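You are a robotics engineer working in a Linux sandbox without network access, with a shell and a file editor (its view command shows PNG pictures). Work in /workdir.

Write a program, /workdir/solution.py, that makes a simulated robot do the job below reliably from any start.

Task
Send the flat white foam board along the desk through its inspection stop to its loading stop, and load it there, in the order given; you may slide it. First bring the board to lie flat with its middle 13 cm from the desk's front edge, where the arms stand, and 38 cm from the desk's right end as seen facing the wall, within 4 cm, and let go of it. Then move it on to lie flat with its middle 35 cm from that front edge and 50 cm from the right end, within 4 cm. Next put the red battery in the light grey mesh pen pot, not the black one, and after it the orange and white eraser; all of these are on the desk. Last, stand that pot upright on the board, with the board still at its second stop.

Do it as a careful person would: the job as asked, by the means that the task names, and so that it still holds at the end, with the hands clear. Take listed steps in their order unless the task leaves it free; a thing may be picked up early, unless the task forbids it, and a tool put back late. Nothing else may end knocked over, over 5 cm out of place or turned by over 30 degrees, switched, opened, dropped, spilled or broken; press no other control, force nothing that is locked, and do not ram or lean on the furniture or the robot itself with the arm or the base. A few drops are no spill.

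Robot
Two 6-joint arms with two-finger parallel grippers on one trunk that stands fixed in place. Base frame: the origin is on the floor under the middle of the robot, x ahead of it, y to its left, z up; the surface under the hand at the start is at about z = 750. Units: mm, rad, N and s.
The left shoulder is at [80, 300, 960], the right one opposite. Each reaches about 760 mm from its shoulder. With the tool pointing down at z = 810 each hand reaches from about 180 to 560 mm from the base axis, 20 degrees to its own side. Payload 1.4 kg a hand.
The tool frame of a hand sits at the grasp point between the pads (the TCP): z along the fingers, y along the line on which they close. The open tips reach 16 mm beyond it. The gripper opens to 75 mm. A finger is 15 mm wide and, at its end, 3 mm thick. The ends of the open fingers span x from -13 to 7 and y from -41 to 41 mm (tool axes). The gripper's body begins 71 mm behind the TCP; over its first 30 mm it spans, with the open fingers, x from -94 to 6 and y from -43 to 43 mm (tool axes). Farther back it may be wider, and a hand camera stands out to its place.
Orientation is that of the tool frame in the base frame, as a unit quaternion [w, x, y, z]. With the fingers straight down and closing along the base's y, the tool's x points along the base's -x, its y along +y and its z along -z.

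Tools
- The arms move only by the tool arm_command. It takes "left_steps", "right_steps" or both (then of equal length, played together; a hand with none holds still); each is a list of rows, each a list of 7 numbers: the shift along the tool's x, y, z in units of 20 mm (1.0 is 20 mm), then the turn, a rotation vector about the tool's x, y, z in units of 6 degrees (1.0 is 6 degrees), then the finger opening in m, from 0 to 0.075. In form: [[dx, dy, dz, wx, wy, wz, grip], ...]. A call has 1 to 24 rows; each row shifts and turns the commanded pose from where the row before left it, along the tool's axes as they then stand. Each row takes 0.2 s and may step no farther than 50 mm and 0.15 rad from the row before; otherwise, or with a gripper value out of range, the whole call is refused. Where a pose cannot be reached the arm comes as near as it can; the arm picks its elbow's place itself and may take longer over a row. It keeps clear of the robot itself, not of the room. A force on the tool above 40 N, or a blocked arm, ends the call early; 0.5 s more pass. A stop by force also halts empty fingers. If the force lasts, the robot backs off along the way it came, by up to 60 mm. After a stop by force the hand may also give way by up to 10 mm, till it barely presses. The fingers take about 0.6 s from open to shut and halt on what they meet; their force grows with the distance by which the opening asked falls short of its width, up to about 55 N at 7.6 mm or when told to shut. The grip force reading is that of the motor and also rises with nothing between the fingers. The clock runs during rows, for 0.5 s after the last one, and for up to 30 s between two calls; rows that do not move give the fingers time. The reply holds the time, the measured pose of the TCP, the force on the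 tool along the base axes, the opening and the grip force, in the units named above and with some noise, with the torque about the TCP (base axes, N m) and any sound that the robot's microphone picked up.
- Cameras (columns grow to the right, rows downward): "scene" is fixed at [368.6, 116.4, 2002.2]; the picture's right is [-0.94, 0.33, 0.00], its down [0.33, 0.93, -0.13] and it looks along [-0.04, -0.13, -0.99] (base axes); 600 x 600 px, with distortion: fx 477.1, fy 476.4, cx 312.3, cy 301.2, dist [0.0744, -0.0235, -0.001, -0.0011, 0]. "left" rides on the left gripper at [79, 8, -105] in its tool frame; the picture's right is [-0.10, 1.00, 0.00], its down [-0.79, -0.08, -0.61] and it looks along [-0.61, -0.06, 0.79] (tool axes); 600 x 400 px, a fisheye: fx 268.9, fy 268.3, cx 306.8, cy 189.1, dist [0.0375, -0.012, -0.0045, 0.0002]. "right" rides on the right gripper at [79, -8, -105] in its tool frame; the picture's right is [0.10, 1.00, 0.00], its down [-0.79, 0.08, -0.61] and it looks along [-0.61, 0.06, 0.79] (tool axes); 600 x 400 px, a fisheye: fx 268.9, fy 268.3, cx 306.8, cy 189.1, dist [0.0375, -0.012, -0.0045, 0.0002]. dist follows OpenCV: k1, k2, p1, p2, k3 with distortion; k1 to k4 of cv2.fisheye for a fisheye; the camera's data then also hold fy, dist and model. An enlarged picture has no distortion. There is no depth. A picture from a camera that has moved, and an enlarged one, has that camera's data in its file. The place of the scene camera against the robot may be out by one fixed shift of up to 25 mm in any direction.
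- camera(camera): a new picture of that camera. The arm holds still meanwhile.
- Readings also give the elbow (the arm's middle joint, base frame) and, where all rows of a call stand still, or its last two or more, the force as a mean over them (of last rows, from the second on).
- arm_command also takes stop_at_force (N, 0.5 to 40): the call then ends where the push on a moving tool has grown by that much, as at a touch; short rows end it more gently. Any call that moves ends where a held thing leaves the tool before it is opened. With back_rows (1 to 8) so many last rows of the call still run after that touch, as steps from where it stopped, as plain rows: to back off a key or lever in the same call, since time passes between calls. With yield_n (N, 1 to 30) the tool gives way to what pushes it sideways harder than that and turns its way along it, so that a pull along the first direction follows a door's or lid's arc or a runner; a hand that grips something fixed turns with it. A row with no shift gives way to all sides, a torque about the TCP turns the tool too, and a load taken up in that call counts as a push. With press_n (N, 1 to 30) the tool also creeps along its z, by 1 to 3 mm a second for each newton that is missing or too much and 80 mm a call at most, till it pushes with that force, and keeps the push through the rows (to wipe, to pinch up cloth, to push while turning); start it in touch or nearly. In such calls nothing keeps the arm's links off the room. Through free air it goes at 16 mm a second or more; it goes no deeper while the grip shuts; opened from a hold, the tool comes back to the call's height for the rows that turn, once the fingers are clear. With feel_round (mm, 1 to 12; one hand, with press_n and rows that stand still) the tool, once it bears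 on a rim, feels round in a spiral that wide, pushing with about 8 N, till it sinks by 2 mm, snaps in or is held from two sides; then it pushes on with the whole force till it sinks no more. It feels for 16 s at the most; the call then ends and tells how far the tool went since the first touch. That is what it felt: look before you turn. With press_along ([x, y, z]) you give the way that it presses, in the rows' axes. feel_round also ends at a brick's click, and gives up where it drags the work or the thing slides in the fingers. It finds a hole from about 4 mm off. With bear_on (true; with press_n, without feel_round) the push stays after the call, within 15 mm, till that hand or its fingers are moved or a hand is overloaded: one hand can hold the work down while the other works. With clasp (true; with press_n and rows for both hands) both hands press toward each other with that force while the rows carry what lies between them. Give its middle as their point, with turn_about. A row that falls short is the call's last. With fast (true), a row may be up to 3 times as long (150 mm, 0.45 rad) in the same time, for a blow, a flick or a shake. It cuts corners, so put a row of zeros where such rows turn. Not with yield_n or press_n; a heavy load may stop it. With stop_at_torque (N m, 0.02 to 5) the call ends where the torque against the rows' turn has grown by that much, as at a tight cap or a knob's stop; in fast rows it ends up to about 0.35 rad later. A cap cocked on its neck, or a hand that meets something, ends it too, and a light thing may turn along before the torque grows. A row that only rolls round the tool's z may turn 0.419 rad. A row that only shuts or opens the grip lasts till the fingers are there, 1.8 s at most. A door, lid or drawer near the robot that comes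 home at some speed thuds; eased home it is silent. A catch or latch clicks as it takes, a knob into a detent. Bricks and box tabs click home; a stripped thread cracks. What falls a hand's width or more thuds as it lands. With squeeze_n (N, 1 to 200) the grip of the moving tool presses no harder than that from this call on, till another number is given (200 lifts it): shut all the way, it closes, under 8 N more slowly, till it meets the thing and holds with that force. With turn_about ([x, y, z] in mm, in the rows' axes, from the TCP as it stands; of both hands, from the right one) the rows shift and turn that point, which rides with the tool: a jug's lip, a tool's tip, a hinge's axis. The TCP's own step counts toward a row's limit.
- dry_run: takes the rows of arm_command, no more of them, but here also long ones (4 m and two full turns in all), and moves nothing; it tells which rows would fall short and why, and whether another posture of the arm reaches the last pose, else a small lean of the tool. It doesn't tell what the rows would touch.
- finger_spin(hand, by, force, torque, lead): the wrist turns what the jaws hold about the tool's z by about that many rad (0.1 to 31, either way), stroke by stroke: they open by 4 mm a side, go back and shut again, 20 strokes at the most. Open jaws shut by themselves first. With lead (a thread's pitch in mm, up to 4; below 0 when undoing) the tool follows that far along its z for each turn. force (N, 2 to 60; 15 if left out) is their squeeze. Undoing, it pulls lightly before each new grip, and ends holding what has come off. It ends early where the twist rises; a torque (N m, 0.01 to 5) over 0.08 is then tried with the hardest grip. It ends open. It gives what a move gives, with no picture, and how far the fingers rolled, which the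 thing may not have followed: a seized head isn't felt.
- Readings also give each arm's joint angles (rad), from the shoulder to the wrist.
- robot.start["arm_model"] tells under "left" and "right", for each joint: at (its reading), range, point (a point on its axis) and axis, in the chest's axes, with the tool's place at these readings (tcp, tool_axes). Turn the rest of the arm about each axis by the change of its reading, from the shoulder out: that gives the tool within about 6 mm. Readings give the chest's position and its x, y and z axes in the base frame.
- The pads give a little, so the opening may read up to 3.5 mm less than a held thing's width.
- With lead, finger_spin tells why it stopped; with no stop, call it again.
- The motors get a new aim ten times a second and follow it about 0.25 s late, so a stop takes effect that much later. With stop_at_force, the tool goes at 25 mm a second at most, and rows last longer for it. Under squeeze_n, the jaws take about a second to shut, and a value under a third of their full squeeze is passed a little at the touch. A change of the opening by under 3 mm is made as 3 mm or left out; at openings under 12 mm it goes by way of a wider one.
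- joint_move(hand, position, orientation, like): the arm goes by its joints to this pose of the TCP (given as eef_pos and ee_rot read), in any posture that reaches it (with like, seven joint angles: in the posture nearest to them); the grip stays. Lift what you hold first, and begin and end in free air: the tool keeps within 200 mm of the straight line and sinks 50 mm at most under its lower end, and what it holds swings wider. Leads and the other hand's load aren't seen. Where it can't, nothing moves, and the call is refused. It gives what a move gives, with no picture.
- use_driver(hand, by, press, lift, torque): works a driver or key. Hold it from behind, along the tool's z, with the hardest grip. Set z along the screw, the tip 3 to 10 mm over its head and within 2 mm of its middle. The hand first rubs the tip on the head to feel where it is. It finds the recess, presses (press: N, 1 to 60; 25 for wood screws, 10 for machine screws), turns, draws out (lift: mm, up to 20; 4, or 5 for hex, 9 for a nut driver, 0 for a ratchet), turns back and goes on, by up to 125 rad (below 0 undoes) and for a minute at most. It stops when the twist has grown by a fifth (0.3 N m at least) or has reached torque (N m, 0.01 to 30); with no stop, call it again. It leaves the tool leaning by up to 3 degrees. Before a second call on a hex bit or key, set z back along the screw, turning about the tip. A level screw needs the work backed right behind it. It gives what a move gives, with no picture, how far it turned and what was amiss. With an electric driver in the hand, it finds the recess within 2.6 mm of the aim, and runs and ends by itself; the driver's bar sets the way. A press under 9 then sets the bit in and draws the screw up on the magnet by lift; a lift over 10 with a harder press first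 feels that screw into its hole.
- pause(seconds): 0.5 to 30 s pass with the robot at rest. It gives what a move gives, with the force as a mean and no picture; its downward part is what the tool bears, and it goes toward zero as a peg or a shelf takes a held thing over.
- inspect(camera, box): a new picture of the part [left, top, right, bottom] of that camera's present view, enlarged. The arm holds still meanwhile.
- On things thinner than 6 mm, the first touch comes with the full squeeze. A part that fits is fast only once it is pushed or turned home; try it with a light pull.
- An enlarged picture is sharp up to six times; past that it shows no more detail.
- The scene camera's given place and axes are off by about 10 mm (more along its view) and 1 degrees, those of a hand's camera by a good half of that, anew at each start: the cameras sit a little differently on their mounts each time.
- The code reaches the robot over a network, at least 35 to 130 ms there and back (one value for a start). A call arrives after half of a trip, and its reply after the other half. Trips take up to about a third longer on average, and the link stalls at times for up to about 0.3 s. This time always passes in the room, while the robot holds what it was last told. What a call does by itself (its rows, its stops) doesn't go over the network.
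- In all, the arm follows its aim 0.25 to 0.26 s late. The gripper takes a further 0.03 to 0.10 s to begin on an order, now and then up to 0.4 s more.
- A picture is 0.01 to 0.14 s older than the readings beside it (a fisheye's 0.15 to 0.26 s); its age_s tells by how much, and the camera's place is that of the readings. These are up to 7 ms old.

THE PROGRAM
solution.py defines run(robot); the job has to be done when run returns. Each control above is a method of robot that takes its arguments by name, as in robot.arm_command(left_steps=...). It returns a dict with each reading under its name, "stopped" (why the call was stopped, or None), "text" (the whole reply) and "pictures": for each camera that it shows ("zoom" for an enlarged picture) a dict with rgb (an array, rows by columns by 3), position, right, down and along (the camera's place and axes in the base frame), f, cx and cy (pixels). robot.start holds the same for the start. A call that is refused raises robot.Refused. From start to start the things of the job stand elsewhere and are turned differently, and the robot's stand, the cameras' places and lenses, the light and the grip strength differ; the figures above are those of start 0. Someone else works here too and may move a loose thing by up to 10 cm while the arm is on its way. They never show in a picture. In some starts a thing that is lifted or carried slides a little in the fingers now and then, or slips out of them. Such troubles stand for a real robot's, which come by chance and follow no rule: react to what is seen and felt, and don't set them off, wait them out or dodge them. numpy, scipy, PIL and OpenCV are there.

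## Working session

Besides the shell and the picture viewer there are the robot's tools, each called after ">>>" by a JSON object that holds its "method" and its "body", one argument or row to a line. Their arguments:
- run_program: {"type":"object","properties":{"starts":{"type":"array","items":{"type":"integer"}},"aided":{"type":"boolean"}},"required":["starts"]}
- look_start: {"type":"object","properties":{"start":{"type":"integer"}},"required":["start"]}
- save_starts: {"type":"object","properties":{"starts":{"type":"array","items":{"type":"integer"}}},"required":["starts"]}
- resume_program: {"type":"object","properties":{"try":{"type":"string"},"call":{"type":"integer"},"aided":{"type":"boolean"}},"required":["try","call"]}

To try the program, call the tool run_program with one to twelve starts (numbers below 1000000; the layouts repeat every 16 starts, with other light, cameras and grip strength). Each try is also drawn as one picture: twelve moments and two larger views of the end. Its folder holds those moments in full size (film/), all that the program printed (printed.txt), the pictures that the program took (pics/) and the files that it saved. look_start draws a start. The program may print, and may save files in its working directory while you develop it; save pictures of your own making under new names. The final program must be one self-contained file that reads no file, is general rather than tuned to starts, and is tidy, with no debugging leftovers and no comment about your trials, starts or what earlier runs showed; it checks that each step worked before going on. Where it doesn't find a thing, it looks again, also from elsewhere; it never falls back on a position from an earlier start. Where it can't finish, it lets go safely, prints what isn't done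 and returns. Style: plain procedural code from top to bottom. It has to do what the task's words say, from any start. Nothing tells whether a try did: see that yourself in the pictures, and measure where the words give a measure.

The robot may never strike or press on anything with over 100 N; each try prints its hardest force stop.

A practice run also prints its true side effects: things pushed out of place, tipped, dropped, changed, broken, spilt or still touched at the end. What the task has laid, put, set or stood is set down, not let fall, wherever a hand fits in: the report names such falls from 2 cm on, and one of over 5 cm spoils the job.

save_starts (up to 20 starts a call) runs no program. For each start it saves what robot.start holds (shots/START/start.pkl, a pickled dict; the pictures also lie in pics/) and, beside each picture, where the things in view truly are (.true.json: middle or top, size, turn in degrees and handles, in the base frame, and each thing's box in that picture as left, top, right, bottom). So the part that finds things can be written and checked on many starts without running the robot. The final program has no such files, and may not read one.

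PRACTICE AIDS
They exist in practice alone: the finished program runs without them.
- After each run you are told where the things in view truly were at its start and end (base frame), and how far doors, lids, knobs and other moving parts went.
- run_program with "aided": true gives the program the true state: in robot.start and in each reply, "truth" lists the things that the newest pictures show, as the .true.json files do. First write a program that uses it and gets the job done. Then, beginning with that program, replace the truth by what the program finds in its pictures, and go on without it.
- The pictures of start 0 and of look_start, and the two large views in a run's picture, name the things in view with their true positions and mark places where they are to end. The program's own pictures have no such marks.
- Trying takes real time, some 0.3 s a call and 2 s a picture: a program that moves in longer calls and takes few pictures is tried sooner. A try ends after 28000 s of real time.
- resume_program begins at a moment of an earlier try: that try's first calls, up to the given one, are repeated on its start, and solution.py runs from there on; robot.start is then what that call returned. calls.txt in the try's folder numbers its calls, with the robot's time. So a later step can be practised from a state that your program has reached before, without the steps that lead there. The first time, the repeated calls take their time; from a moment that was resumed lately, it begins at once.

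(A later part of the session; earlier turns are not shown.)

```bash
cd /workdir; ls; ls dev runs; cat dev/p1_head.py; cat dev/p2_vision.py
```

```text
dev
pics
runs
shots
solution.py
start0
dev:
a1.py
a2.py
a3.py
a4.py
base0.py
cam.py
e1.py
e2.py
e3.py
e4.py
mont.py
p1_head.py
p2_vision.py
t1.py
truepose.py
v0.py

runs:
002_start2
003_start8
004_start8
005_start0
005_start12
005_start5
006_start0
007_start3
007_start9
"""Slide the foam board through its two stops, fill the grey pen pot and stand it on the board.

The scene camera maps the desk, and each hand is registered to that map through its own camera.
Lengths are in mm and angles in degrees. A tool pose is [x, y, z, yaw, pitch, roll], where zero
angles point the fingers straight down and a positive pitch swings them away from the robot.
"""
import itertools

import cv2
import numpy as np
from scipy.spatial.transform import Rotation

DESK_Z = 750.0
DESK_THICKNESS = 25.0
STOPS = {"inspection stop": (130.0, 380.0), "loading stop": (350.0, 500.0)}
BOARD = np.array([215.0, 190.0, 28.0])
POT_RADIUS, POT_HEIGHT = 39.0, 98.0
BOWL_RADIUS, BOWL_HEIGHT = 130.0, 125.0
ITEMS = {
    "battery": {"size": np.array([50.0, 14.5, 14.5]), "colour": "red", "coloured": 39.0},
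    "eraser": {"size": np.array([62.0, 22.0, 12.0]), "colour": "orange", "coloured": 41.0},
}
UP = np.array([0.0, 0.0, 1.0])


# ---------------------------------------------------------------- pictures

def ramp(value, low, high):
    return np.clip((value - low) / (high - low), 0, 1)


def unit(vectors):
    return vectors / np.linalg.norm(vectors, axis=-1, keepdims=True)


def heading(yaw):
    return np.array([np.cos(np.radians(yaw)), np.sin(np.radians(yaw)), 0.0])


def turn(degrees):
    return Rotation.from_rotvec(degrees, degrees=True).as_matrix()


def develop(picture):
    """Camera data and colour layers (0 to 1) of a picture, with the desk's wood as the reference."""
    log = np.log(cv2.GaussianBlur(picture["rgb"].astype(np.float32), (0, 0), 0.7) + 6)
    warm, blue, light = log[..., 0] - log[..., 1], log[..., 2] - log[..., 1], log[..., 1]
    yellow = 0.5 * warm - blue
    lit = light > np.percentile(light, 90) - 1.1
    top = np.percentile(yellow[lit & (warm < np.median(warm[lit]) + 0.25)], 95)
    wood = lit & (yellow > top - 0.15) & (yellow < top)
    warm, blue, light, yellow = (m - np.median(m[wood]) for m in (warm, blue, light, yellow))
    grey, dark, bright = ramp(-yellow, 0.08, 0.28), ramp(-light, 0.9, 1.25), ramp(light, 0.1, 0.35)
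    coloured = ramp(warm, 0.15, 0.35) * ramp(light + warm, -1.9, -1.5)
    orange = ramp((0.35 - blue) / np.maximum(warm + 0.1, 0.1), 0.35, 0.65)
    odd = np.maximum(grey, coloured)
    unknown = dark * (1 - coloured)
    view = {key: picture[key] for key in ("f", "cx", "cy", "fy", "dist", "model") if key in picture}
    view["eye"] = np.array(picture["position"], float)
    view["axes"] = np.array([picture["right"], picture["down"], picture["along"]], float)
    view["layers"] = {
        "wood": (1 - odd) * (1 - ramp(-light, 1.3, 1.7)),
        "odd": odd * (1 - unknown) + 0.3 * unknown,
        "white": grey * bright,
        "mesh": np.maximum(grey * (1 - ramp(light, 0.15, 0.35)), coloured) * (1 - unknown) + 0.3 * unknown,
        "red": coloured * (1 - orange),
        "orange": coloured * orange,
        "light": light,
    }
    return view


def project(view, points):
    """Pixel columns and rows of points given in the map's frame."""
    local = (points - view["eye"]).astype(np.float32) @ view["axes"].T.astype(np.float32)
    x, y, z = local[..., 0], local[..., 1], local[..., 2]
    k = [float(value) for value in view.get("dist", np.zeros(5))]
    if view.get("model") == "fisheye":
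        radius = np.hypot(x, y) + 1e-6
        angle = np.arctan2(radius, z)
        a2 = np.minimum(angle * angle, 1.7)
        gain = angle * (1 + a2 * (k[0] + a2 * (k[1] + a2 * (k[2] + a2 * k[3])))) / radius
        x, y = x * gain, y * gain
    else:
        x, y = x / np.maximum(z, 1), y / np.maximum(z, 1)
        r2 = np.minimum(x * x + y * y, 1.5)
        gain = 1 + r2 * (k[0] + r2 * (k[1] + r2 * k[4]))
        x, y = (x * gain + 2 * k[2] * x * y + k[3] * (r2 + 2 * x * x),
                y * gain + 2 * k[3] * x * y + k[2] * (r2 + 2 * y * y))
    return float(view["cx"]) + float(view["f"]) * x, float(view["cy"]) + float(view.get("fy", view["f"])) * y


def sample(view, layer, points):
    """A layer's values at a two-dimensional array of points; the picture's border continues outward."""
    columns, rows = project(view, points)
    return cv2.remap(view["layers"][layer], columns, rows, cv2.INTER_LINEAR, borderMode=cv2.BORDER_REPLICATE)


def in_view(view, points, margin=2):
    columns, rows = project(view, points)
    height, width = view["layers"]["wood"].shape
    inside = (columns > margin) & (columns < width - margin) & (rows > margin) & (rows < height - margin)
    if view.get("model") == "fisheye":
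        inside &= np.hypot(columns - view["cx"], rows - view["cy"]) < 0.48 * width - margin
    return inside


def grid(xs, ys, z):
    x, y = np.meshgrid(xs, ys, indexing="ij")
    return np.dstack([x, y, np.full(x.shape, z)])


# ---------------------------------------------------------------- shapes
# A shape is a list of probes (layer, points, weights); where it matches, the weighted sum is near 1.

def edge_probes(layer, points, outward, gaps, share=1.0):
    """Probes that expect the layer on the inner side of an outline and not on its outer side."""
    inner = np.vstack([points - gap * outward for gap, _ in gaps])
    outer = np.vstack([points + gap * outward for _, gap in gaps])
    return layer, np.vstack([inner, outer]), np.repeat([share, -share], len(inner)) / len(inner)


def box_outline(centre, yaw, size, eye, count):
    """Points on the silhouette of a lying box, and their outward directions."""
    points, outward = [], []
    for side in range(4):
        normal, along = heading(yaw + 90 * side), heading(yaw + 90 * side + 90)
        middle = centre + normal * size[side % 2] / 2
        middle = middle - UP * size[2] / 2 * np.sign((eye - middle) @ normal)
        points += [middle + step * size[1 - side % 2] * along for step in np.linspace(-0.42, 0.42, count)]
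        outward += [normal] * count
    return np.array(points), np.array(outward)


def ring_outline(centre, radius, eye, count):
    """Points on a level circle, and their outward directions across the line of sight."""
    radial = np.array([heading(angle) for angle in np.arange(count) * 360 / count])
    points = centre + radius * radial
    return points, unit(np.cross(np.cross(UP, radial), eye - points))


def board_shape(board, eye, gaps=(1.5, 4, 12)):
    centre = board["at"] + UP * BOARD[2] / 2
    top = box_outline(centre + UP * 13, board["yaw"], BOARD * [1, 1, 0], eye, 10)
    whole = box_outline(centre, board["yaw"], BOARD, eye, 10)
    return [edge_probes("white", *top, [(gap, gap) for gap in gaps], 0.4),
            edge_probes("wood", whole[0], -whole[1], [(gap, gap) for gap in gaps], 0.6)]


def pot_shape(pot, eye, gaps=(1.5, 4, 8)):
    """Probes about the rim and the floor, weighted by how much of the pot each line of sight meets."""
    rim, across_rim = ring_outline(pot["at"] + UP * (POT_HEIGHT - 3.5), POT_RADIUS, eye, 40)
    floor, across_floor = ring_outline(pot["at"] + UP * 3, POT_RADIUS, eye, 28)
    points = [rim + step * across_rim for step in (-1.2, 0, 1.2)]
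    points += [rim + sign * (gap + 3.2) * across_rim for gap in gaps[:2] for sign in (-1, 1)]
    points += [floor + sign * gap * across_floor for gap in gaps for sign in (-1, 1)]
    points = np.vstack(points)
    origin, rays = eye - pot["at"], points - eye
    on_floor = origin + rays * ((3 - origin[2]) / rays[:, 2:])
    solid, clear = np.hypot(on_floor[:, 0], on_floor[:, 1]) < POT_RADIUS, np.ones(len(points))
    a, b = (rays[:, :2] ** 2).sum(1), rays[:, :2] @ origin[:2]
    spread = b * b - a * (origin[:2] @ origin[:2] - POT_RADIUS ** 2)
    for sign in (-1, 1):
        height = origin[2] + rays[:, 2] * (-b + sign * np.sqrt(np.maximum(spread, 0))) / a
        clear *= np.where((spread > 0) & (height > 0) & (height < POT_HEIGHT), 0.68, 1)
    solid[:3 * len(rim)] = True
    expected = np.where(solid, 1, 1 - clear)
    weights = expected - expected.mean()
    return [("mesh", points, weights / (weights @ expected))]


def bowl_shape(bowl, eye, gaps=(2, 6, 15)):
    rim, across = ring_outline(bowl["at"] + UP * (BOWL_HEIGHT - 2), BOWL_RADIUS, eye, 48)
    return [edge_probes("wood", rim, -across, [(gap, gap) for gap in gaps])]


def item_shape(name, item, eye):
    """The item's outline, and that of its coloured part; its yaw points to the pale end."""
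    size, length = item["size"], ITEMS[name]["coloured"]
    centre = item["at"] + UP * size[2] / 2
    flat = [1, 1, 0.2 if name == "battery" else 1]
    whole = box_outline(centre, item["yaw"], size * flat, eye, 7)
    part = box_outline(centre - heading(item["yaw"]) * (size[0] - length - 2) / 2, item["yaw"],
                       np.r_[length, size[1:]] * flat, eye, 7)
    gaps = [(1.2, 1.2), (3, 3), (5, 7)]
    return [edge_probes("odd", *whole, gaps, 0.4), edge_probes(ITEMS[name]["colour"], *part, gaps, 0.6)]


def desk_edge(desk, side, eye, gaps=(2, 6, 16)):
    """The desk's front edge (side 0) or its right end (side 1); its "at" is the corner between them."""
    inward, along = heading(desk["yaw"] + 90 * side), heading(desk["yaw"] + 90 - 90 * side)
    points = desk["at"] + np.arange(25, (1100, 620)[side], 15)[:, None] * along
    if (eye - desk["at"]) @ inward < 0:
        points = points - UP * DESK_THICKNESS
    return [edge_probes("wood", points, np.tile(-inward, (len(points), 1)), [(gap, gap) for gap in gaps])]


# ---------------------------------------------------------------- fitting

def match(view, shape, pivot, moves):
    """How well a shape matches after each move: a shift, and a rotation vector about the pivot."""
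    scores = np.zeros(len(moves))
    for first in range(0, len(moves), 1000):
        part = moves[first:first + 1000]
        turns = turn(part[:, 3:]).transpose(0, 2, 1).astype(np.float32)
        shifts = (pivot + part[:, None, :3]).astype(np.float32)
        for layer, points, weights in shape:
            moved = (points - pivot).astype(np.float32) @ turns + shifts
            scores[first:first + 1000] += sample(view, layer, moved) @ weights
    return scores


def settle(view, shape, pivot, spread, stiffness=(0,) * 6, rounds=14, count=200):
    """The move that matches best, by a shrinking random search; stiffness holds its parts toward zero."""
    random = np.random.default_rng(0)
    best, cover = np.zeros(6), np.diag(np.square(spread, dtype=float))
    for _ in range(rounds):
        moves = random.multivariate_normal(best, cover, count)
        moves[0] = best
        scores = match(view, shape, pivot, moves) - 0.01 * np.square(moves * stiffness).sum(1)
        elite = moves[np.argsort(-scores)[:count // 10]]
        cover = 0.75 * (elite - best).T @ (elite - best) / len(elite) + 0.25 * cover
        best = elite.mean(0)
    return best, match(view, shape, pivot, best[None])[0]


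def sweep(view, shape, thing, places, yaws=(0,), keep=1):
    """The thing at the best matching few of many places and turns, each 40 mm from the better ones."""
    moves = np.array([[*(place - thing["at"]), 0, 0, yaw] for place in places for yaw in yaws])
    scores, found = match(view, shape, thing["at"], moves), []
    for _ in range(keep):
        move = moves[np.argmax(scores)]
        found.append(moved_by(thing, move, scores.max()))
        scores[np.linalg.norm(moves[:, :2] - move[:2], axis=1) < 40] = -9
    return found


def moved_by(thing, move, score):
    return {**thing, "at": thing["at"] + move[:3], "yaw": thing.get("yaw", 0) + move[5], "score": score}


def places_in(view, area, z, step):
    """Places of an area (x from, x to, y from, y to) that the picture shows."""
    places = grid(np.arange(area[0], area[1] + 1, step), np.arange(area[2], area[3] + 1, step), z).reshape(-1, 3)
    return places[in_view(view, places)]


def around(place, reach):
    return place[0] - reach, place[0] + reach, place[1] - reach, place[1] + reach


def find_desk(view):
    """The desk's front right corner and its turn, with a score for each of the two edges."""
    desk = {"at": np.array([260.0, -570.0, DESK_Z]), "yaw": 0.0}
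    for side, yaws in ((0, np.arange(-9, 9.1, 0.75)), (1, (0,)), (0, (0,))):
        shifts = np.arange(-260, 261, 4)[:, None] * heading(desk["yaw"] + 90 * side)
        desk = sweep(view, desk_edge(desk, side, view["eye"], (4, 10, 20)), desk, desk["at"] + shifts, yaws)[0]
    shape = desk_edge(desk, 0, view["eye"]) + desk_edge(desk, 1, view["eye"])
    desk = moved_by(desk, *settle(view, shape, desk["at"], (4, 4, 0, 0, 0, 0.5)))
    desk["edges"] = [match(view, desk_edge(desk, side, view["eye"]), desk["at"], np.zeros((1, 6)))[0] for side in (0, 1)]
    return desk


def find_board(view, area, slack=0.0):
    """The board; slack is the doubt about the camera's tilt in degrees."""
    places = places_in(view, area, DESK_Z, 12)
    if len(places) == 0:
        return None
    white = sample(view, "white", places[:, None] + UP * BOARD[2] + grid((-50, 0, 50), (-50, 0, 50), 0).reshape(-1, 3))
    places = places[white.mean(1) > 0.3]
    if len(places) == 0:
        return None
    board = {"at": places.mean(0), "yaw": 0.0}
    board = sweep(view, board_shape(board, view["eye"], (12,)), board, places, np.arange(0, 180, 7.5))[0]
    fits = []
    for yaw in (board["yaw"], board["yaw"] + 90):
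        fit = {**board, "yaw": yaw}
        for reach in (8, 2):
            spread = (reach, reach, 2 * slack, slack, slack, reach / 2)
            firm = 1 / max(slack, 0.1)
            move, score = settle(view, board_shape(fit, view["eye"]), fit["at"], spread, (0, 0, firm / 3, firm, firm, 0))
            fit = moved_by(fit, move, score)
            fit["at"][2] = DESK_Z
        fits.append(fit)
    board = max(fits, key=lambda fit: fit["score"])
    return board


def find_pot(view, area, z, slack=0.0):
    """The grey pot standing at height z; slack is the doubt about the camera's tilt in degrees."""
    places = places_in(view, area, z, 6)
    if len(places) == 0:
        return None
    disc = np.vstack([ring_outline(np.zeros(3), radius, UP * 1000, 10)[0] for radius in (15, 30)])
    places = places[sample(view, "mesh", places[:, None] + disc).mean(1) > 0.45]
    if len(places) == 0:
        return None
    pot = {"at": places.mean(0)}
    fits = []
    for pot in sweep(view, pot_shape(pot, view["eye"], (4, 8)), pot, places, keep=3):
        firm = 1 / max(slack, 0.1)
        for reach in (5, 2):
            rim = pot["at"] + UP * POT_HEIGHT
            move, score = settle(view, pot_shape(pot, view["eye"]), rim, (reach, reach, 2 * slack, slack, slack, 0),
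                                 (0, 0, firm / 3, firm, firm, 0))
            pot = {"at": pot["at"] + move[:3] * [1, 1, 0], "rim": rim + move[:3], "tilt": move[3:], "score": score}
        fits.append(pot)
    return max(fits, key=lambda fit: fit["score"])


def find_bowl(view, area):
    places = places_in(view, area, DESK_Z, 10)
    bowl = {"at": places.mean(0)}
    bowl = sweep(view, bowl_shape(bowl, view["eye"], (10,)), bowl, places)[0]
    return moved_by(bowl, *settle(view, bowl_shape(bowl, view["eye"]), bowl["at"], (6, 6, 0, 0, 0, 0)))


def colour_spots(view, colour, area, z):
    """Middles of the patches of a colour on a level plane, largest first."""
    plane = grid(np.arange(area[0], area[1], 1.5), np.arange(area[2], area[3], 1.5), z)
    mask = ((sample(view, colour, plane) > 0.5) & in_view(view, plane)).astype(np.uint8)
    mask = cv2.morphologyEx(mask, cv2.MORPH_CLOSE, np.ones((7, 7), np.uint8))
    count, labels, stats, _ = cv2.connectedComponentsWithStats(mask)
    sizes = stats[:, cv2.CC_STAT_AREA] * 1.5 ** 2
    return [plane[labels == n].mean(0) for n in sorted(range(1, count), key=lambda n: -sizes[n]) if 50 < sizes[n] < 3000]


def find_item(view, name, area, z=DESK_Z):
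    fits = []
    sizes = [ITEMS[name]["size"]] + ([ITEMS[name]["size"][[0, 2, 1]]] if name == "eraser" else [])
    for spot, size in itertools.product(colour_spots(view, ITEMS[name]["colour"], area, z + 10)[:4], sizes):
        item = {"at": np.r_[spot[:2], z], "yaw": 0.0, "size": size}
        places = grid(*(item["at"][:2, None] + np.arange(-18, 19, 3)), z).reshape(-1, 3)
        item = sweep(view, item_shape(name, item, item["at"] + UP * 1000), item, places, np.arange(0, 360, 15))[0]
        fits.append(moved_by(item, *settle(view, item_shape(name, item, view["eye"]), item["at"], (3, 3, 0, 0, 0, 6))))
    return max(fits, key=lambda fit: fit["score"], default=None)
```

```bash
cd /workdir; cat dev/base0.py; cat dev/t1.py; cat dev/v0.py; cat dev/e4.py
```

```text
import time, pickle
import numpy as np, cv2
from scipy.spatial.transform import Rotation as Rot

def rot_of(q):
    return Rot.from_quat([q[1], q[2], q[3], q[0]]).as_matrix()
def quat_of(R):
    q = Rot.from_matrix(R).as_quat()
    return [float(q[3]), float(q[0]), float(q[1]), float(q[2])]
def tool_rot(yaw, pitch, roll=0):
    return Rot.from_euler('ZYX', [yaw, -pitch, roll], degrees=True).as_matrix() @ np.diag([-1., 1, -1])
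class S: pass
def pose(h):
    return np.array(S.last[h + '_eef_pos'], float), rot_of(S.last[h + '_ee_rot'])
def rows_to(p0, R0, p1, R1, grip, step=40, turn=0.12):
    rv = Rot.from_matrix(R0.T @ R1).as_rotvec()
    n = int(max(1, np.ceil(np.linalg.norm(p1 - p0) / step), np.ceil(np.linalg.norm(rv) / turn)))
    rows = []
    for i in range(n):
        R = R0 @ Rot.from_rotvec(rv * i / n).as_matrix()
        rows.append([*(R.T @ (p1 - p0) / n / 20), *(rv / n / np.radians(6)), grip / 1000])
    return [[float(v) for v in r] for r in rows]
def show(h, tag=''):
    r = S.last
    p, R = pose(h)
    e = Rot.from_matrix(R @ np.diag([-1., 1, -1])).as_euler('ZYX', degrees=True) * [1, -1, 1]
    print(f"{tag} t={r['t']} {h} p={p} ypr={e.round(1)} F={r[h+'_wrist_force']} T={r[h+'_torque']} o={r[h+'_opening']} g={r[h+'_finger_force']} st={r['stopped']}")
def move(h, p1, R1, grip, step=40, **kw):
    p0, R0 = pose(h)
    rows = rows_to(p0, R0, np.array(p1, float), R1, grip, step)
    for i in range(0, len(rows), 24):
        S.last = S.robot.arm_command(**{h + '_steps': rows[i:i + 24]}, **kw)
        if S.last['stopped']: break
    return S.last
def project(pic, P):
    d = np.atleast_2d(P) - pic['position']
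    x, y, z = d @ pic['right'], d @ pic['down'], d @ pic['along']
    return np.c_[pic['cx'] + pic['f'] * x / z, pic['cy'] + pic['f'] * y / z]
def save(name, pic):
    cv2.imwrite(name + '.png', pic['rgb'][..., ::-1])
    pickle.dump({k: v for k, v in pic.items()}, open(name + '.pkl', 'wb'))
import sys, json, pickle, time
exec(open('p1_head.py').read() + open('p2_vision.py').read())
np.set_printoptions(precision=0, suppress=True, linewidth=200)
def truth(s):
    T = {}
    for c in ('scene', 'left', 'right'):
        for t in json.load(open(f'../shots/{s}/pics/000_{c}.true.json'))['things']:
            if 'centre' in t or 'desk' in t['name']: T[t['name']] = t
    return T
if __name__ == '__main__':
  for s in eval(sys.argv[1]):
    d = pickle.load(open(f'../shots/{s}/start.pkl', 'rb')); T = truth(s); t0 = time.time()
    v = develop(d['pictures']['scene'])
    desk = find_desk(v); c0 = np.array(T['desk front strip']['top']) - [135, 600, 0]
    R = turn([0, 0, -desk['yaw']]); A = (desk['at'][0], desk['at'][0] + 480, desk['at'][1], desk['at'][1] + 1150)
    out = f"{s} desk {(desk['at']-c0)[:2]} {desk['yaw']:.1f} {desk['edges'][0]:.2f} {desk['edges'][1]:.2f}"
    for n, f in (('foam lid', find_board(v, A)), ('pen pot', find_pot(v, A, DESK_Z)), ('water bowl', find_bowl(v, (A[0], A[1] + 100, A[2], A[3]))), ('aa battery', find_item(v, 'battery', A)), ('eraser', find_item(v, 'eraser', A))):
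        if f is None: out += f' | {n[:4]} none'; continue
        e = R @ (f['at'] - desk['at']) - (np.array(T[n]['centre']) - c0)
        out += f" | {n[:4]} {e[:2]} {f['score']:.2f}"
        if n in ('foam lid', 'aa battery', 'eraser'):
            m = 180 if n == 'foam lid' else 360
            out += f" {(f['yaw'] - desk['yaw'] - T[n]['yaw'] + m / 2) % m - m / 2:.0f}"
    print(out, '%.1fs' % (time.time() - t0), flush=True)
from cam import *
from a3 import tints
def ramp(v, lo, hi): return np.clip((v - lo) / (hi - lo), 0, 1)
def prep(pic):
    a, b, v = tints(pic['rgb'])
    grey = ramp(b - .5 * a, .08, .30); col = ramp(a, .15, .35)
    dark = ramp(-v, .9, 1.2)
    pic['wood'] = (1 - grey) * (1 - col) * (1 - dark)
    pic['odd'] = np.maximum(grey, col); pic['odd'] = pic['odd'] * (1 - dark * (1 - col)) + .4 * dark * (1 - col)
    pic['light'] = v
def samp(pic, layer, P):
    uv = proj(pic, P.reshape(-1, 3)).astype('f4').reshape(-1, P.shape[-2], 2)
    return cv2.remap(pic[layer].astype('f4'), uv[..., 0], uv[..., 1], 1, borderMode=cv2.BORDER_CONSTANT, borderValue=np.nan).reshape(P.shape[:-1])
def cem(score, x, sig, rounds=14, n=300):
    rng = np.random.default_rng(0); x = np.array(x, float); C = np.diag(np.array(sig, float) ** 2)
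    for k in range(rounds):
        X = rng.multivariate_normal(x, C, n); X[0] = x
        s = score(X, k / (rounds - 1)); E = X[np.argsort(-s)[:n // 10]]
        C = .75 * (E - x).T @ (E - x) / len(E) + .25 * C; x = E.mean(0)
    return x, score(x[None], 1)[0]
def ring(c, r, cam, n=48):
    a = np.arange(n) * 2 * np.pi / n
    e = np.c_[np.cos(a), np.sin(a), 0 * a]; P = c + r * e
    N = np.cross(np.c_[-np.sin(a), np.cos(a), 0 * a], cam - P); N /= np.linalg.norm(N, axis=1)[:, None]
    return P, N, e
def box_outline(c, size, yaw, cam, n=6):
    R = Rot.from_euler('z', yaw, degrees=True).as_matrix(); P = []; N = []
    for ax in (0, 1):
        for sg in (-1, 1):
            nn = sg * R[:, ax]; m = c + nn * size[ax] / 2
            m = m + np.array([0, 0, size[2] / 2]) * (-1 if (cam - m) @ nn > 0 else 1)
            for t in np.linspace(-.4, .4, n): P.append(m + t * size[1 - ax] * R[:, 1 - ax]); N.append(nn)
    return np.array(P), np.array(N)
def true_pose(pic, T, p, sig=(3, 3, 3, 6, 6, 6), thick=25):
    prep(pic); cam = pic['position']; Ps = []; Ns = []
    c = np.array(T['pen pot']['centre'])
    P, N, e = ring(c + [0, 0, 45.5], 39, cam); w = (3.3 * np.abs(N[:, 2]) + 1.5 * np.abs((N * e).sum(1)))[:, None]
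    Ps += [P + w * N, P - w * N]; Ns += [N, -N]
    P, N, e = ring(c + [0, 0, -46], 38.5, cam); Ps.append(P); Ns.append(N)
    for n in ('eraser', 'aa battery'):
        s = np.array(T[n]['size']) * [1, 1, 1 if n == 'eraser' else .1]
        P, N = box_outline(np.array(T[n]['centre']), s, T[n]['yaw'], cam); Ps.append(P); Ns.append(N)
    if 'foam lid' in T:
        P, N = box_outline(np.array(T['foam lid']['centre']), T['foam lid']['size'], T['foam lid']['yaw'], cam); Ps.append(P); Ns.append(N)
    P = np.vstack(Ps); N = np.vstack(Ns)
    def score(X, f):
        d = 1.5 + 8 * (1 - f) ** 2
        D = Rot.from_rotvec(np.radians(X[:, :3])).as_matrix()
        tr = lambda Q: np.einsum('bji,bnj->bni', D, Q[None] - p - X[:, None, 3:]) + p
        di = np.where(np.arange(len(P)) < 96, 1.5, min(d, 6))[:, None]
        return np.nansum(samp(pic, 'odd', tr(P - di * N)) - samp(pic, 'odd', tr(P + d * N)), 1) / len(P) - .002 * ((X / sig) ** 2).sum(1)
    return cem(score, np.zeros(6), sig, 24, 500)
if __name__ == '__main__':
    np.set_printoptions(precision=1, suppress=True, linewidth=200)
    for s in (0, 12, 5):
        for v in pickle.load(open(f'../runs/005_start{s}/views.pkl', 'rb')):
            T = {t['name']: t for t in v['truth'] if 'centre' in t}
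            x, sc = true_pose(v['pic'], T, v['p']); print(s, '%.2f' % sc, 'base', x[:3], x[3:], 'tool', x[:3] @ v['R'], x[3:] @ v['R'], np.round(v['q'], 1))
def tr(n):
    t = [t for t in S.last['truth'] if t['name'] == n and 'centre' in t][0]
    return np.array(t['centre']), t['yaw'], t['tilt']
def go(h, p, R, g, tag='', n=2, **kw):
    for i in range(n):
        move(h, p, R, g, **kw)
        if S.last['stopped'] or np.linalg.norm(pose(h)[0] - p) < 3: break
    if tag: show(h, tag)
def rel(h, d, g, tag='', step=40, **kw):
    p, R = pose(h); move(h, p + d, R, g, step, **kw); show(h, tag)
def run(robot):
    S.robot = robot; S.last = robot.start
    h = 'left'
    for name, zz in (('aa battery', 870), ('eraser', 835)):
      for attempt in range(3):
        c, yaw, _ = tr(name); yaw = (yaw + 90) % 180 - 90
        R = tool_rot(yaw, 10)
        go(h, [c[0], c[1], 900], R, 50); go(h, [c[0], c[1], 810], R, 50)
        if np.linalg.norm(tr(name)[0] - c) > 5: print('moved', c, tr(name)); rel(h, [0,0,90], 50); continue
        rel(h, [0, 0, -60], 50, 'touch', 10, stop_at_force=7)
        S.last = robot.arm_command(left_steps=[[0, 0, 0, 0, 0, 0, 0]]); show(h, 'shut')
        rel(h, [0, 0, 150], 0, 'lift'); print(tr(name))
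        if S.last['left_opening'] < 5: continue
        c = tr('pen pot')[0]
        R = tool_rot(np.degrees(np.arctan2(c[1] - 300, c[0] - 60)), 22)
        c = c - 6 * np.r_[R[:2, 2], 0] / np.linalg.norm(R[:2, 2])
        go(h, [c[0], c[1], 910], R, 0, 'over')
        robot.camera(camera=h)
        rel(h, [0, 0, zz - 910], 0, 'in', 10, stop_at_force=5); print(tr(name), tr('pen pot'))
        robot.camera(camera=h)
        o = S.last['left_opening'] + 8
        S.last = robot.arm_command(left_steps=[[0, 0, 0, 0, 0, 0, o / 1000]] * 2); print(tr(name), tr('pen pot'))
        rel(h, [0, 0, 90], o, 'lift'); print(tr(name), tr('pen pot'))
        robot.camera(camera=h)
        break
    go(h, [300, 450, 950], tool_rot(30, 20), 30)
    u, v = project(robot.start['pictures']['scene'], tr('pen pot')[0])[0]
    robot.inspect(camera='scene', box=[int(u - 50), int(v - 50), int(u + 50), int(v + 50)])
```

View /workdir/start0/pics/000_scene.png

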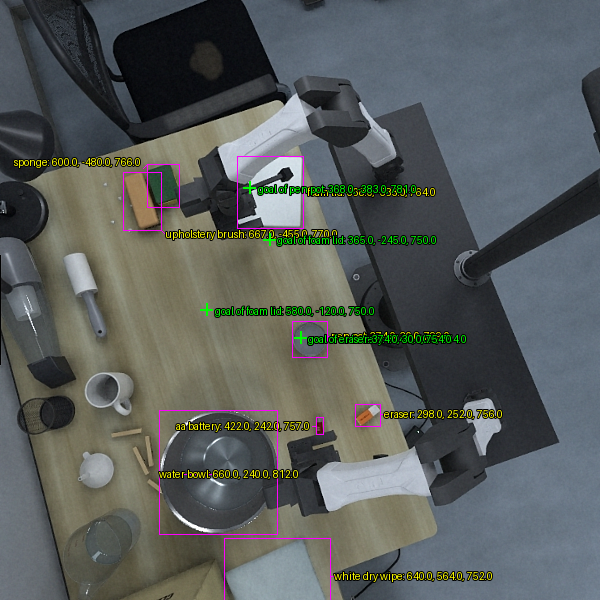

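```bash
cd /workdir/dev; cat mont.py; ls ../runs/006_start0/pics ../runs/007_start3/pics ../runs/005_start0; python mont.py 3 400 ../shots/{0,1,4}/pics/000_left.png ../shots/{0,1,4}/pics/000_right.png; python - <<'E'
import pickle, json
d=pickle.load(open('../shots/0/start.pkl','rb'))
print([k for k in d])
print({k:(v if k!='rgb' else v.shape) for k,v in d['pictures']['left'].items()})
print(d['arm_model']['left'])
for t in json.load(open('../shots/0/pics/000_scene.true.json'))['things']: print(t)
E
```

```text
import sys, cv2, numpy as np
def mont(files, out, cols=3, w=450):
    ims = []
    for f in files:
        im = cv2.imread(f); im = cv2.resize(im, (w, int(im.shape[0] * w / im.shape[1])), interpolation=cv2.INTER_AREA)
        cv2.putText(im, '/'.join(f.split('/')[-3:]).replace('pics/','')[:-4], (3, 14), 0, .45, (0, 255, 255), 1); ims.append(im)
    H = max(i.shape[0] for i in ims)
    ims = [np.pad(i, ((0, H - i.shape[0]), (0, 0), (0, 0))) for i in ims]
    while len(ims) % cols: ims.append(ims[0] * 0)
    cv2.imwrite(out, np.vstack([np.hstack(ims[i:i + cols]) for i in range(0, len(ims), cols)]))
if __name__ == '__main__':
    mont(sys.argv[3:], '/tmp/m.png', int(sys.argv[1]), int(sys.argv[2]))
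../runs/005_start0:
calls.txt
film
film.png
pics
printed.txt
solution.py
views.pkl

../runs/006_start0/pics:
000_left.json
000_left.png
000_right.json
000_right.png
000_scene.json
000_scene.png
035_left.json
035_left.png
039_left.json
039_left.png
044_left.json
044_left.png
046_left.json
046_left.png
049_left.json
049_left.png
051_left.json
051_left.png
057_left.json
057_left.png
061_left.json
061_left.png
066_left.json
066_left.png
068_left.json
068_left.png
071_left.json
071_left.png
073_left.json
073_left.png
076_left.json
076_left.png
082_left.json
082_left.png
084_left.json
084_left.png

../runs/007_start3/pics:
000_left.json
000_left.png
000_right.json
000_right.png
000_scene.json
000_scene.png
017_left.json
017_left.png
019_left.json
019_left.png
022_left.json
022_left.png
034_left.json
034_left.png
037_left.json
037_left.png
041_left.json
041_left.png
043_zoom.json
043_zoom.png
['stopped', 'text', 't', 'left_eef_pos', 'left_ee_rot', 'left_wrist_force', 'left_torque', 'left_opening', 'left_finger_force', 'left_joint angles', 'left_elbow', 'right_eef_pos', 'right_ee_rot', 'right_wrist_force', 'right_torque', 'right_opening', 'right_finger_force', 'right_joint angles', 'right_elbow', 'chest position', 'chest axes', 'pictures', 'arm_model']
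{'position': array([317.2, 305.5, 989.8]), 'right': array([ 0.1078,  0.9942, -0.0025]), 'down': array([ 0.7812, -0.0832,  0.6187]), 'along': array([ 0.6149, -0.0687, -0.7856]), 'f': 268.9, 'cx': 306.8, 'cy': 189.1, 'fy': 268.3, 'dist': array([ 0.0375, -0.012 , -0.0045,  0.0002]), 'model': 'fisheye', 'age_s': 0.19, 'rgb': (400, 600, 3)}
{'at': [0.0075, 0.46513, 0.0, 1.62822, 1.04109, 1.56626, -0.00384], 'range': [[-2.58309, 3.01942], [-1.53589, 2.05949], [0.0, 0.0], [0.03491, 3.05433], [-1.53589, 1.53589], [0.03491, 3.10669], [-2.05949, 2.05949]], 'point': [[60.0, 300.0, -40.9], [80.0, 299.8, 0.0], [80.0, 299.8, 0.0], [198.4, 298.9, 236.0], [440.6, 297.1, 165.7], [480.7, 296.8, 92.0], [441.4, 297.0, 56.4]], 'axis': [[0.0, 0.0, -1.0], [0.0076, 1.0, 0.0], [0.0, 0.0, 0.0], [0.0076, 1.0, 0.0], [0.0076, 1.0, 0.0], [0.9999, -0.0076, 0.0073], [-0.0073, 0.0045, 1.0]], 'slides': [False, False, False, False, False, False, False], 'tcp': [398.4, 296.9, -74.9], 'tool_axes': [[-0.9999, 0.0114, -0.0073], [0.0114, 0.9999, -0.0044], [0.0073, -0.0045, -1.0]]}
{'name': 'foam lid', 'centre': [368.0, -383.0, 764.0], 'size': [215.0, 190.0, 28.0], 'yaw': -20.0, 'tilt': 0, 'foot_top_z': [750.0, 778.0], 'box': [237, 156, 303, 228]}
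{'name': 'desk front strip', 'top': [365.0, -25.0, 750.0], 'size': [1160.0, 250.0], 'yaw': -90.0}
{'name': 'wide desk top', 'top': [670.0, -70.0, 750.0], 'size': [960.0, 320.0], 'yaw': -90.0}
{'name': 'aa battery', 'centre': [422.0, 242.0, 757.0], 'size': [50.0, 14.0, 15.0], 'yaw': 75.0, 'tilt': 0, 'foot_top_z': [750.0, 764.0], 'box': [316, 417, 323, 434]}
{'name': 'pen pot', 'top': [374.0, 30.0, 754.0], 'size': [55.0, 55.0], 'yaw': -116.0}
{'name': 'eraser', 'centre': [298.0, 252.0, 756.0], 'size': [62.0, 22.0, 12.0], 'yaw': -163.0, 'tilt': 0, 'foot_top_z': [750.0, 762.0], 'box': [355, 404, 380, 426]}
{'name': 'pen pot', 'centre': [374.0, 30.0, 799.0], 'size': [80.0, 80.0, 98.0], 'yaw': -116.0, 'tilt': 0, 'foot_top_z': [750.0, 848.0], 'box': [292, 321, 327, 357]}
{'name': 'water bowl', 'centre': [660.0, 240.0, 812.0], 'size': [260.0, 256.0, 125.0], 'yaw': -90.0, 'tilt': 0, 'foot_top_z': [750.0, 875.0], 'box': [159, 410, 277, 534]}
{'name': 'sponge', 'centre': [600.0, -480.0, 766.0], 'corners': [[630.0, -525.0, 753.0], [630.0, -435.0, 753.0], [570.0, -435.0, 753.0], [570.0, -525.0, 779.0]], 'top_z': 782.0, 'box': [147, 164, 179, 207]}
{'name': 'upholstery brush', 'centre': [667.0, -455.0, 770.0], 'size': [145.0, 52.0, 41.0], 'yaw': -90.0, 'tilt': 0, 'foot_top_z': [750.0, 791.0], 'box': [123, 172, 161, 230]}
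{'name': 'white dry wipe', 'centre': [640.0, 564.0, 752.0], 'corners': [[745.0, 482.0, 751.0], [736.0, 649.0, 751.0], [535.0, 639.0, 751.0], [546.0, 471.0, 753.0]], 'top_z': 757.0, 'own_corners': [[535.0, 639.0, 751.0], [537.0, 639.0, 752.0], [736.0, 649.0, 751.0], [732.0, 650.0, 751.0]], 'lies_open': 0.52, 'box': [224, 538, 330, 612]}
```

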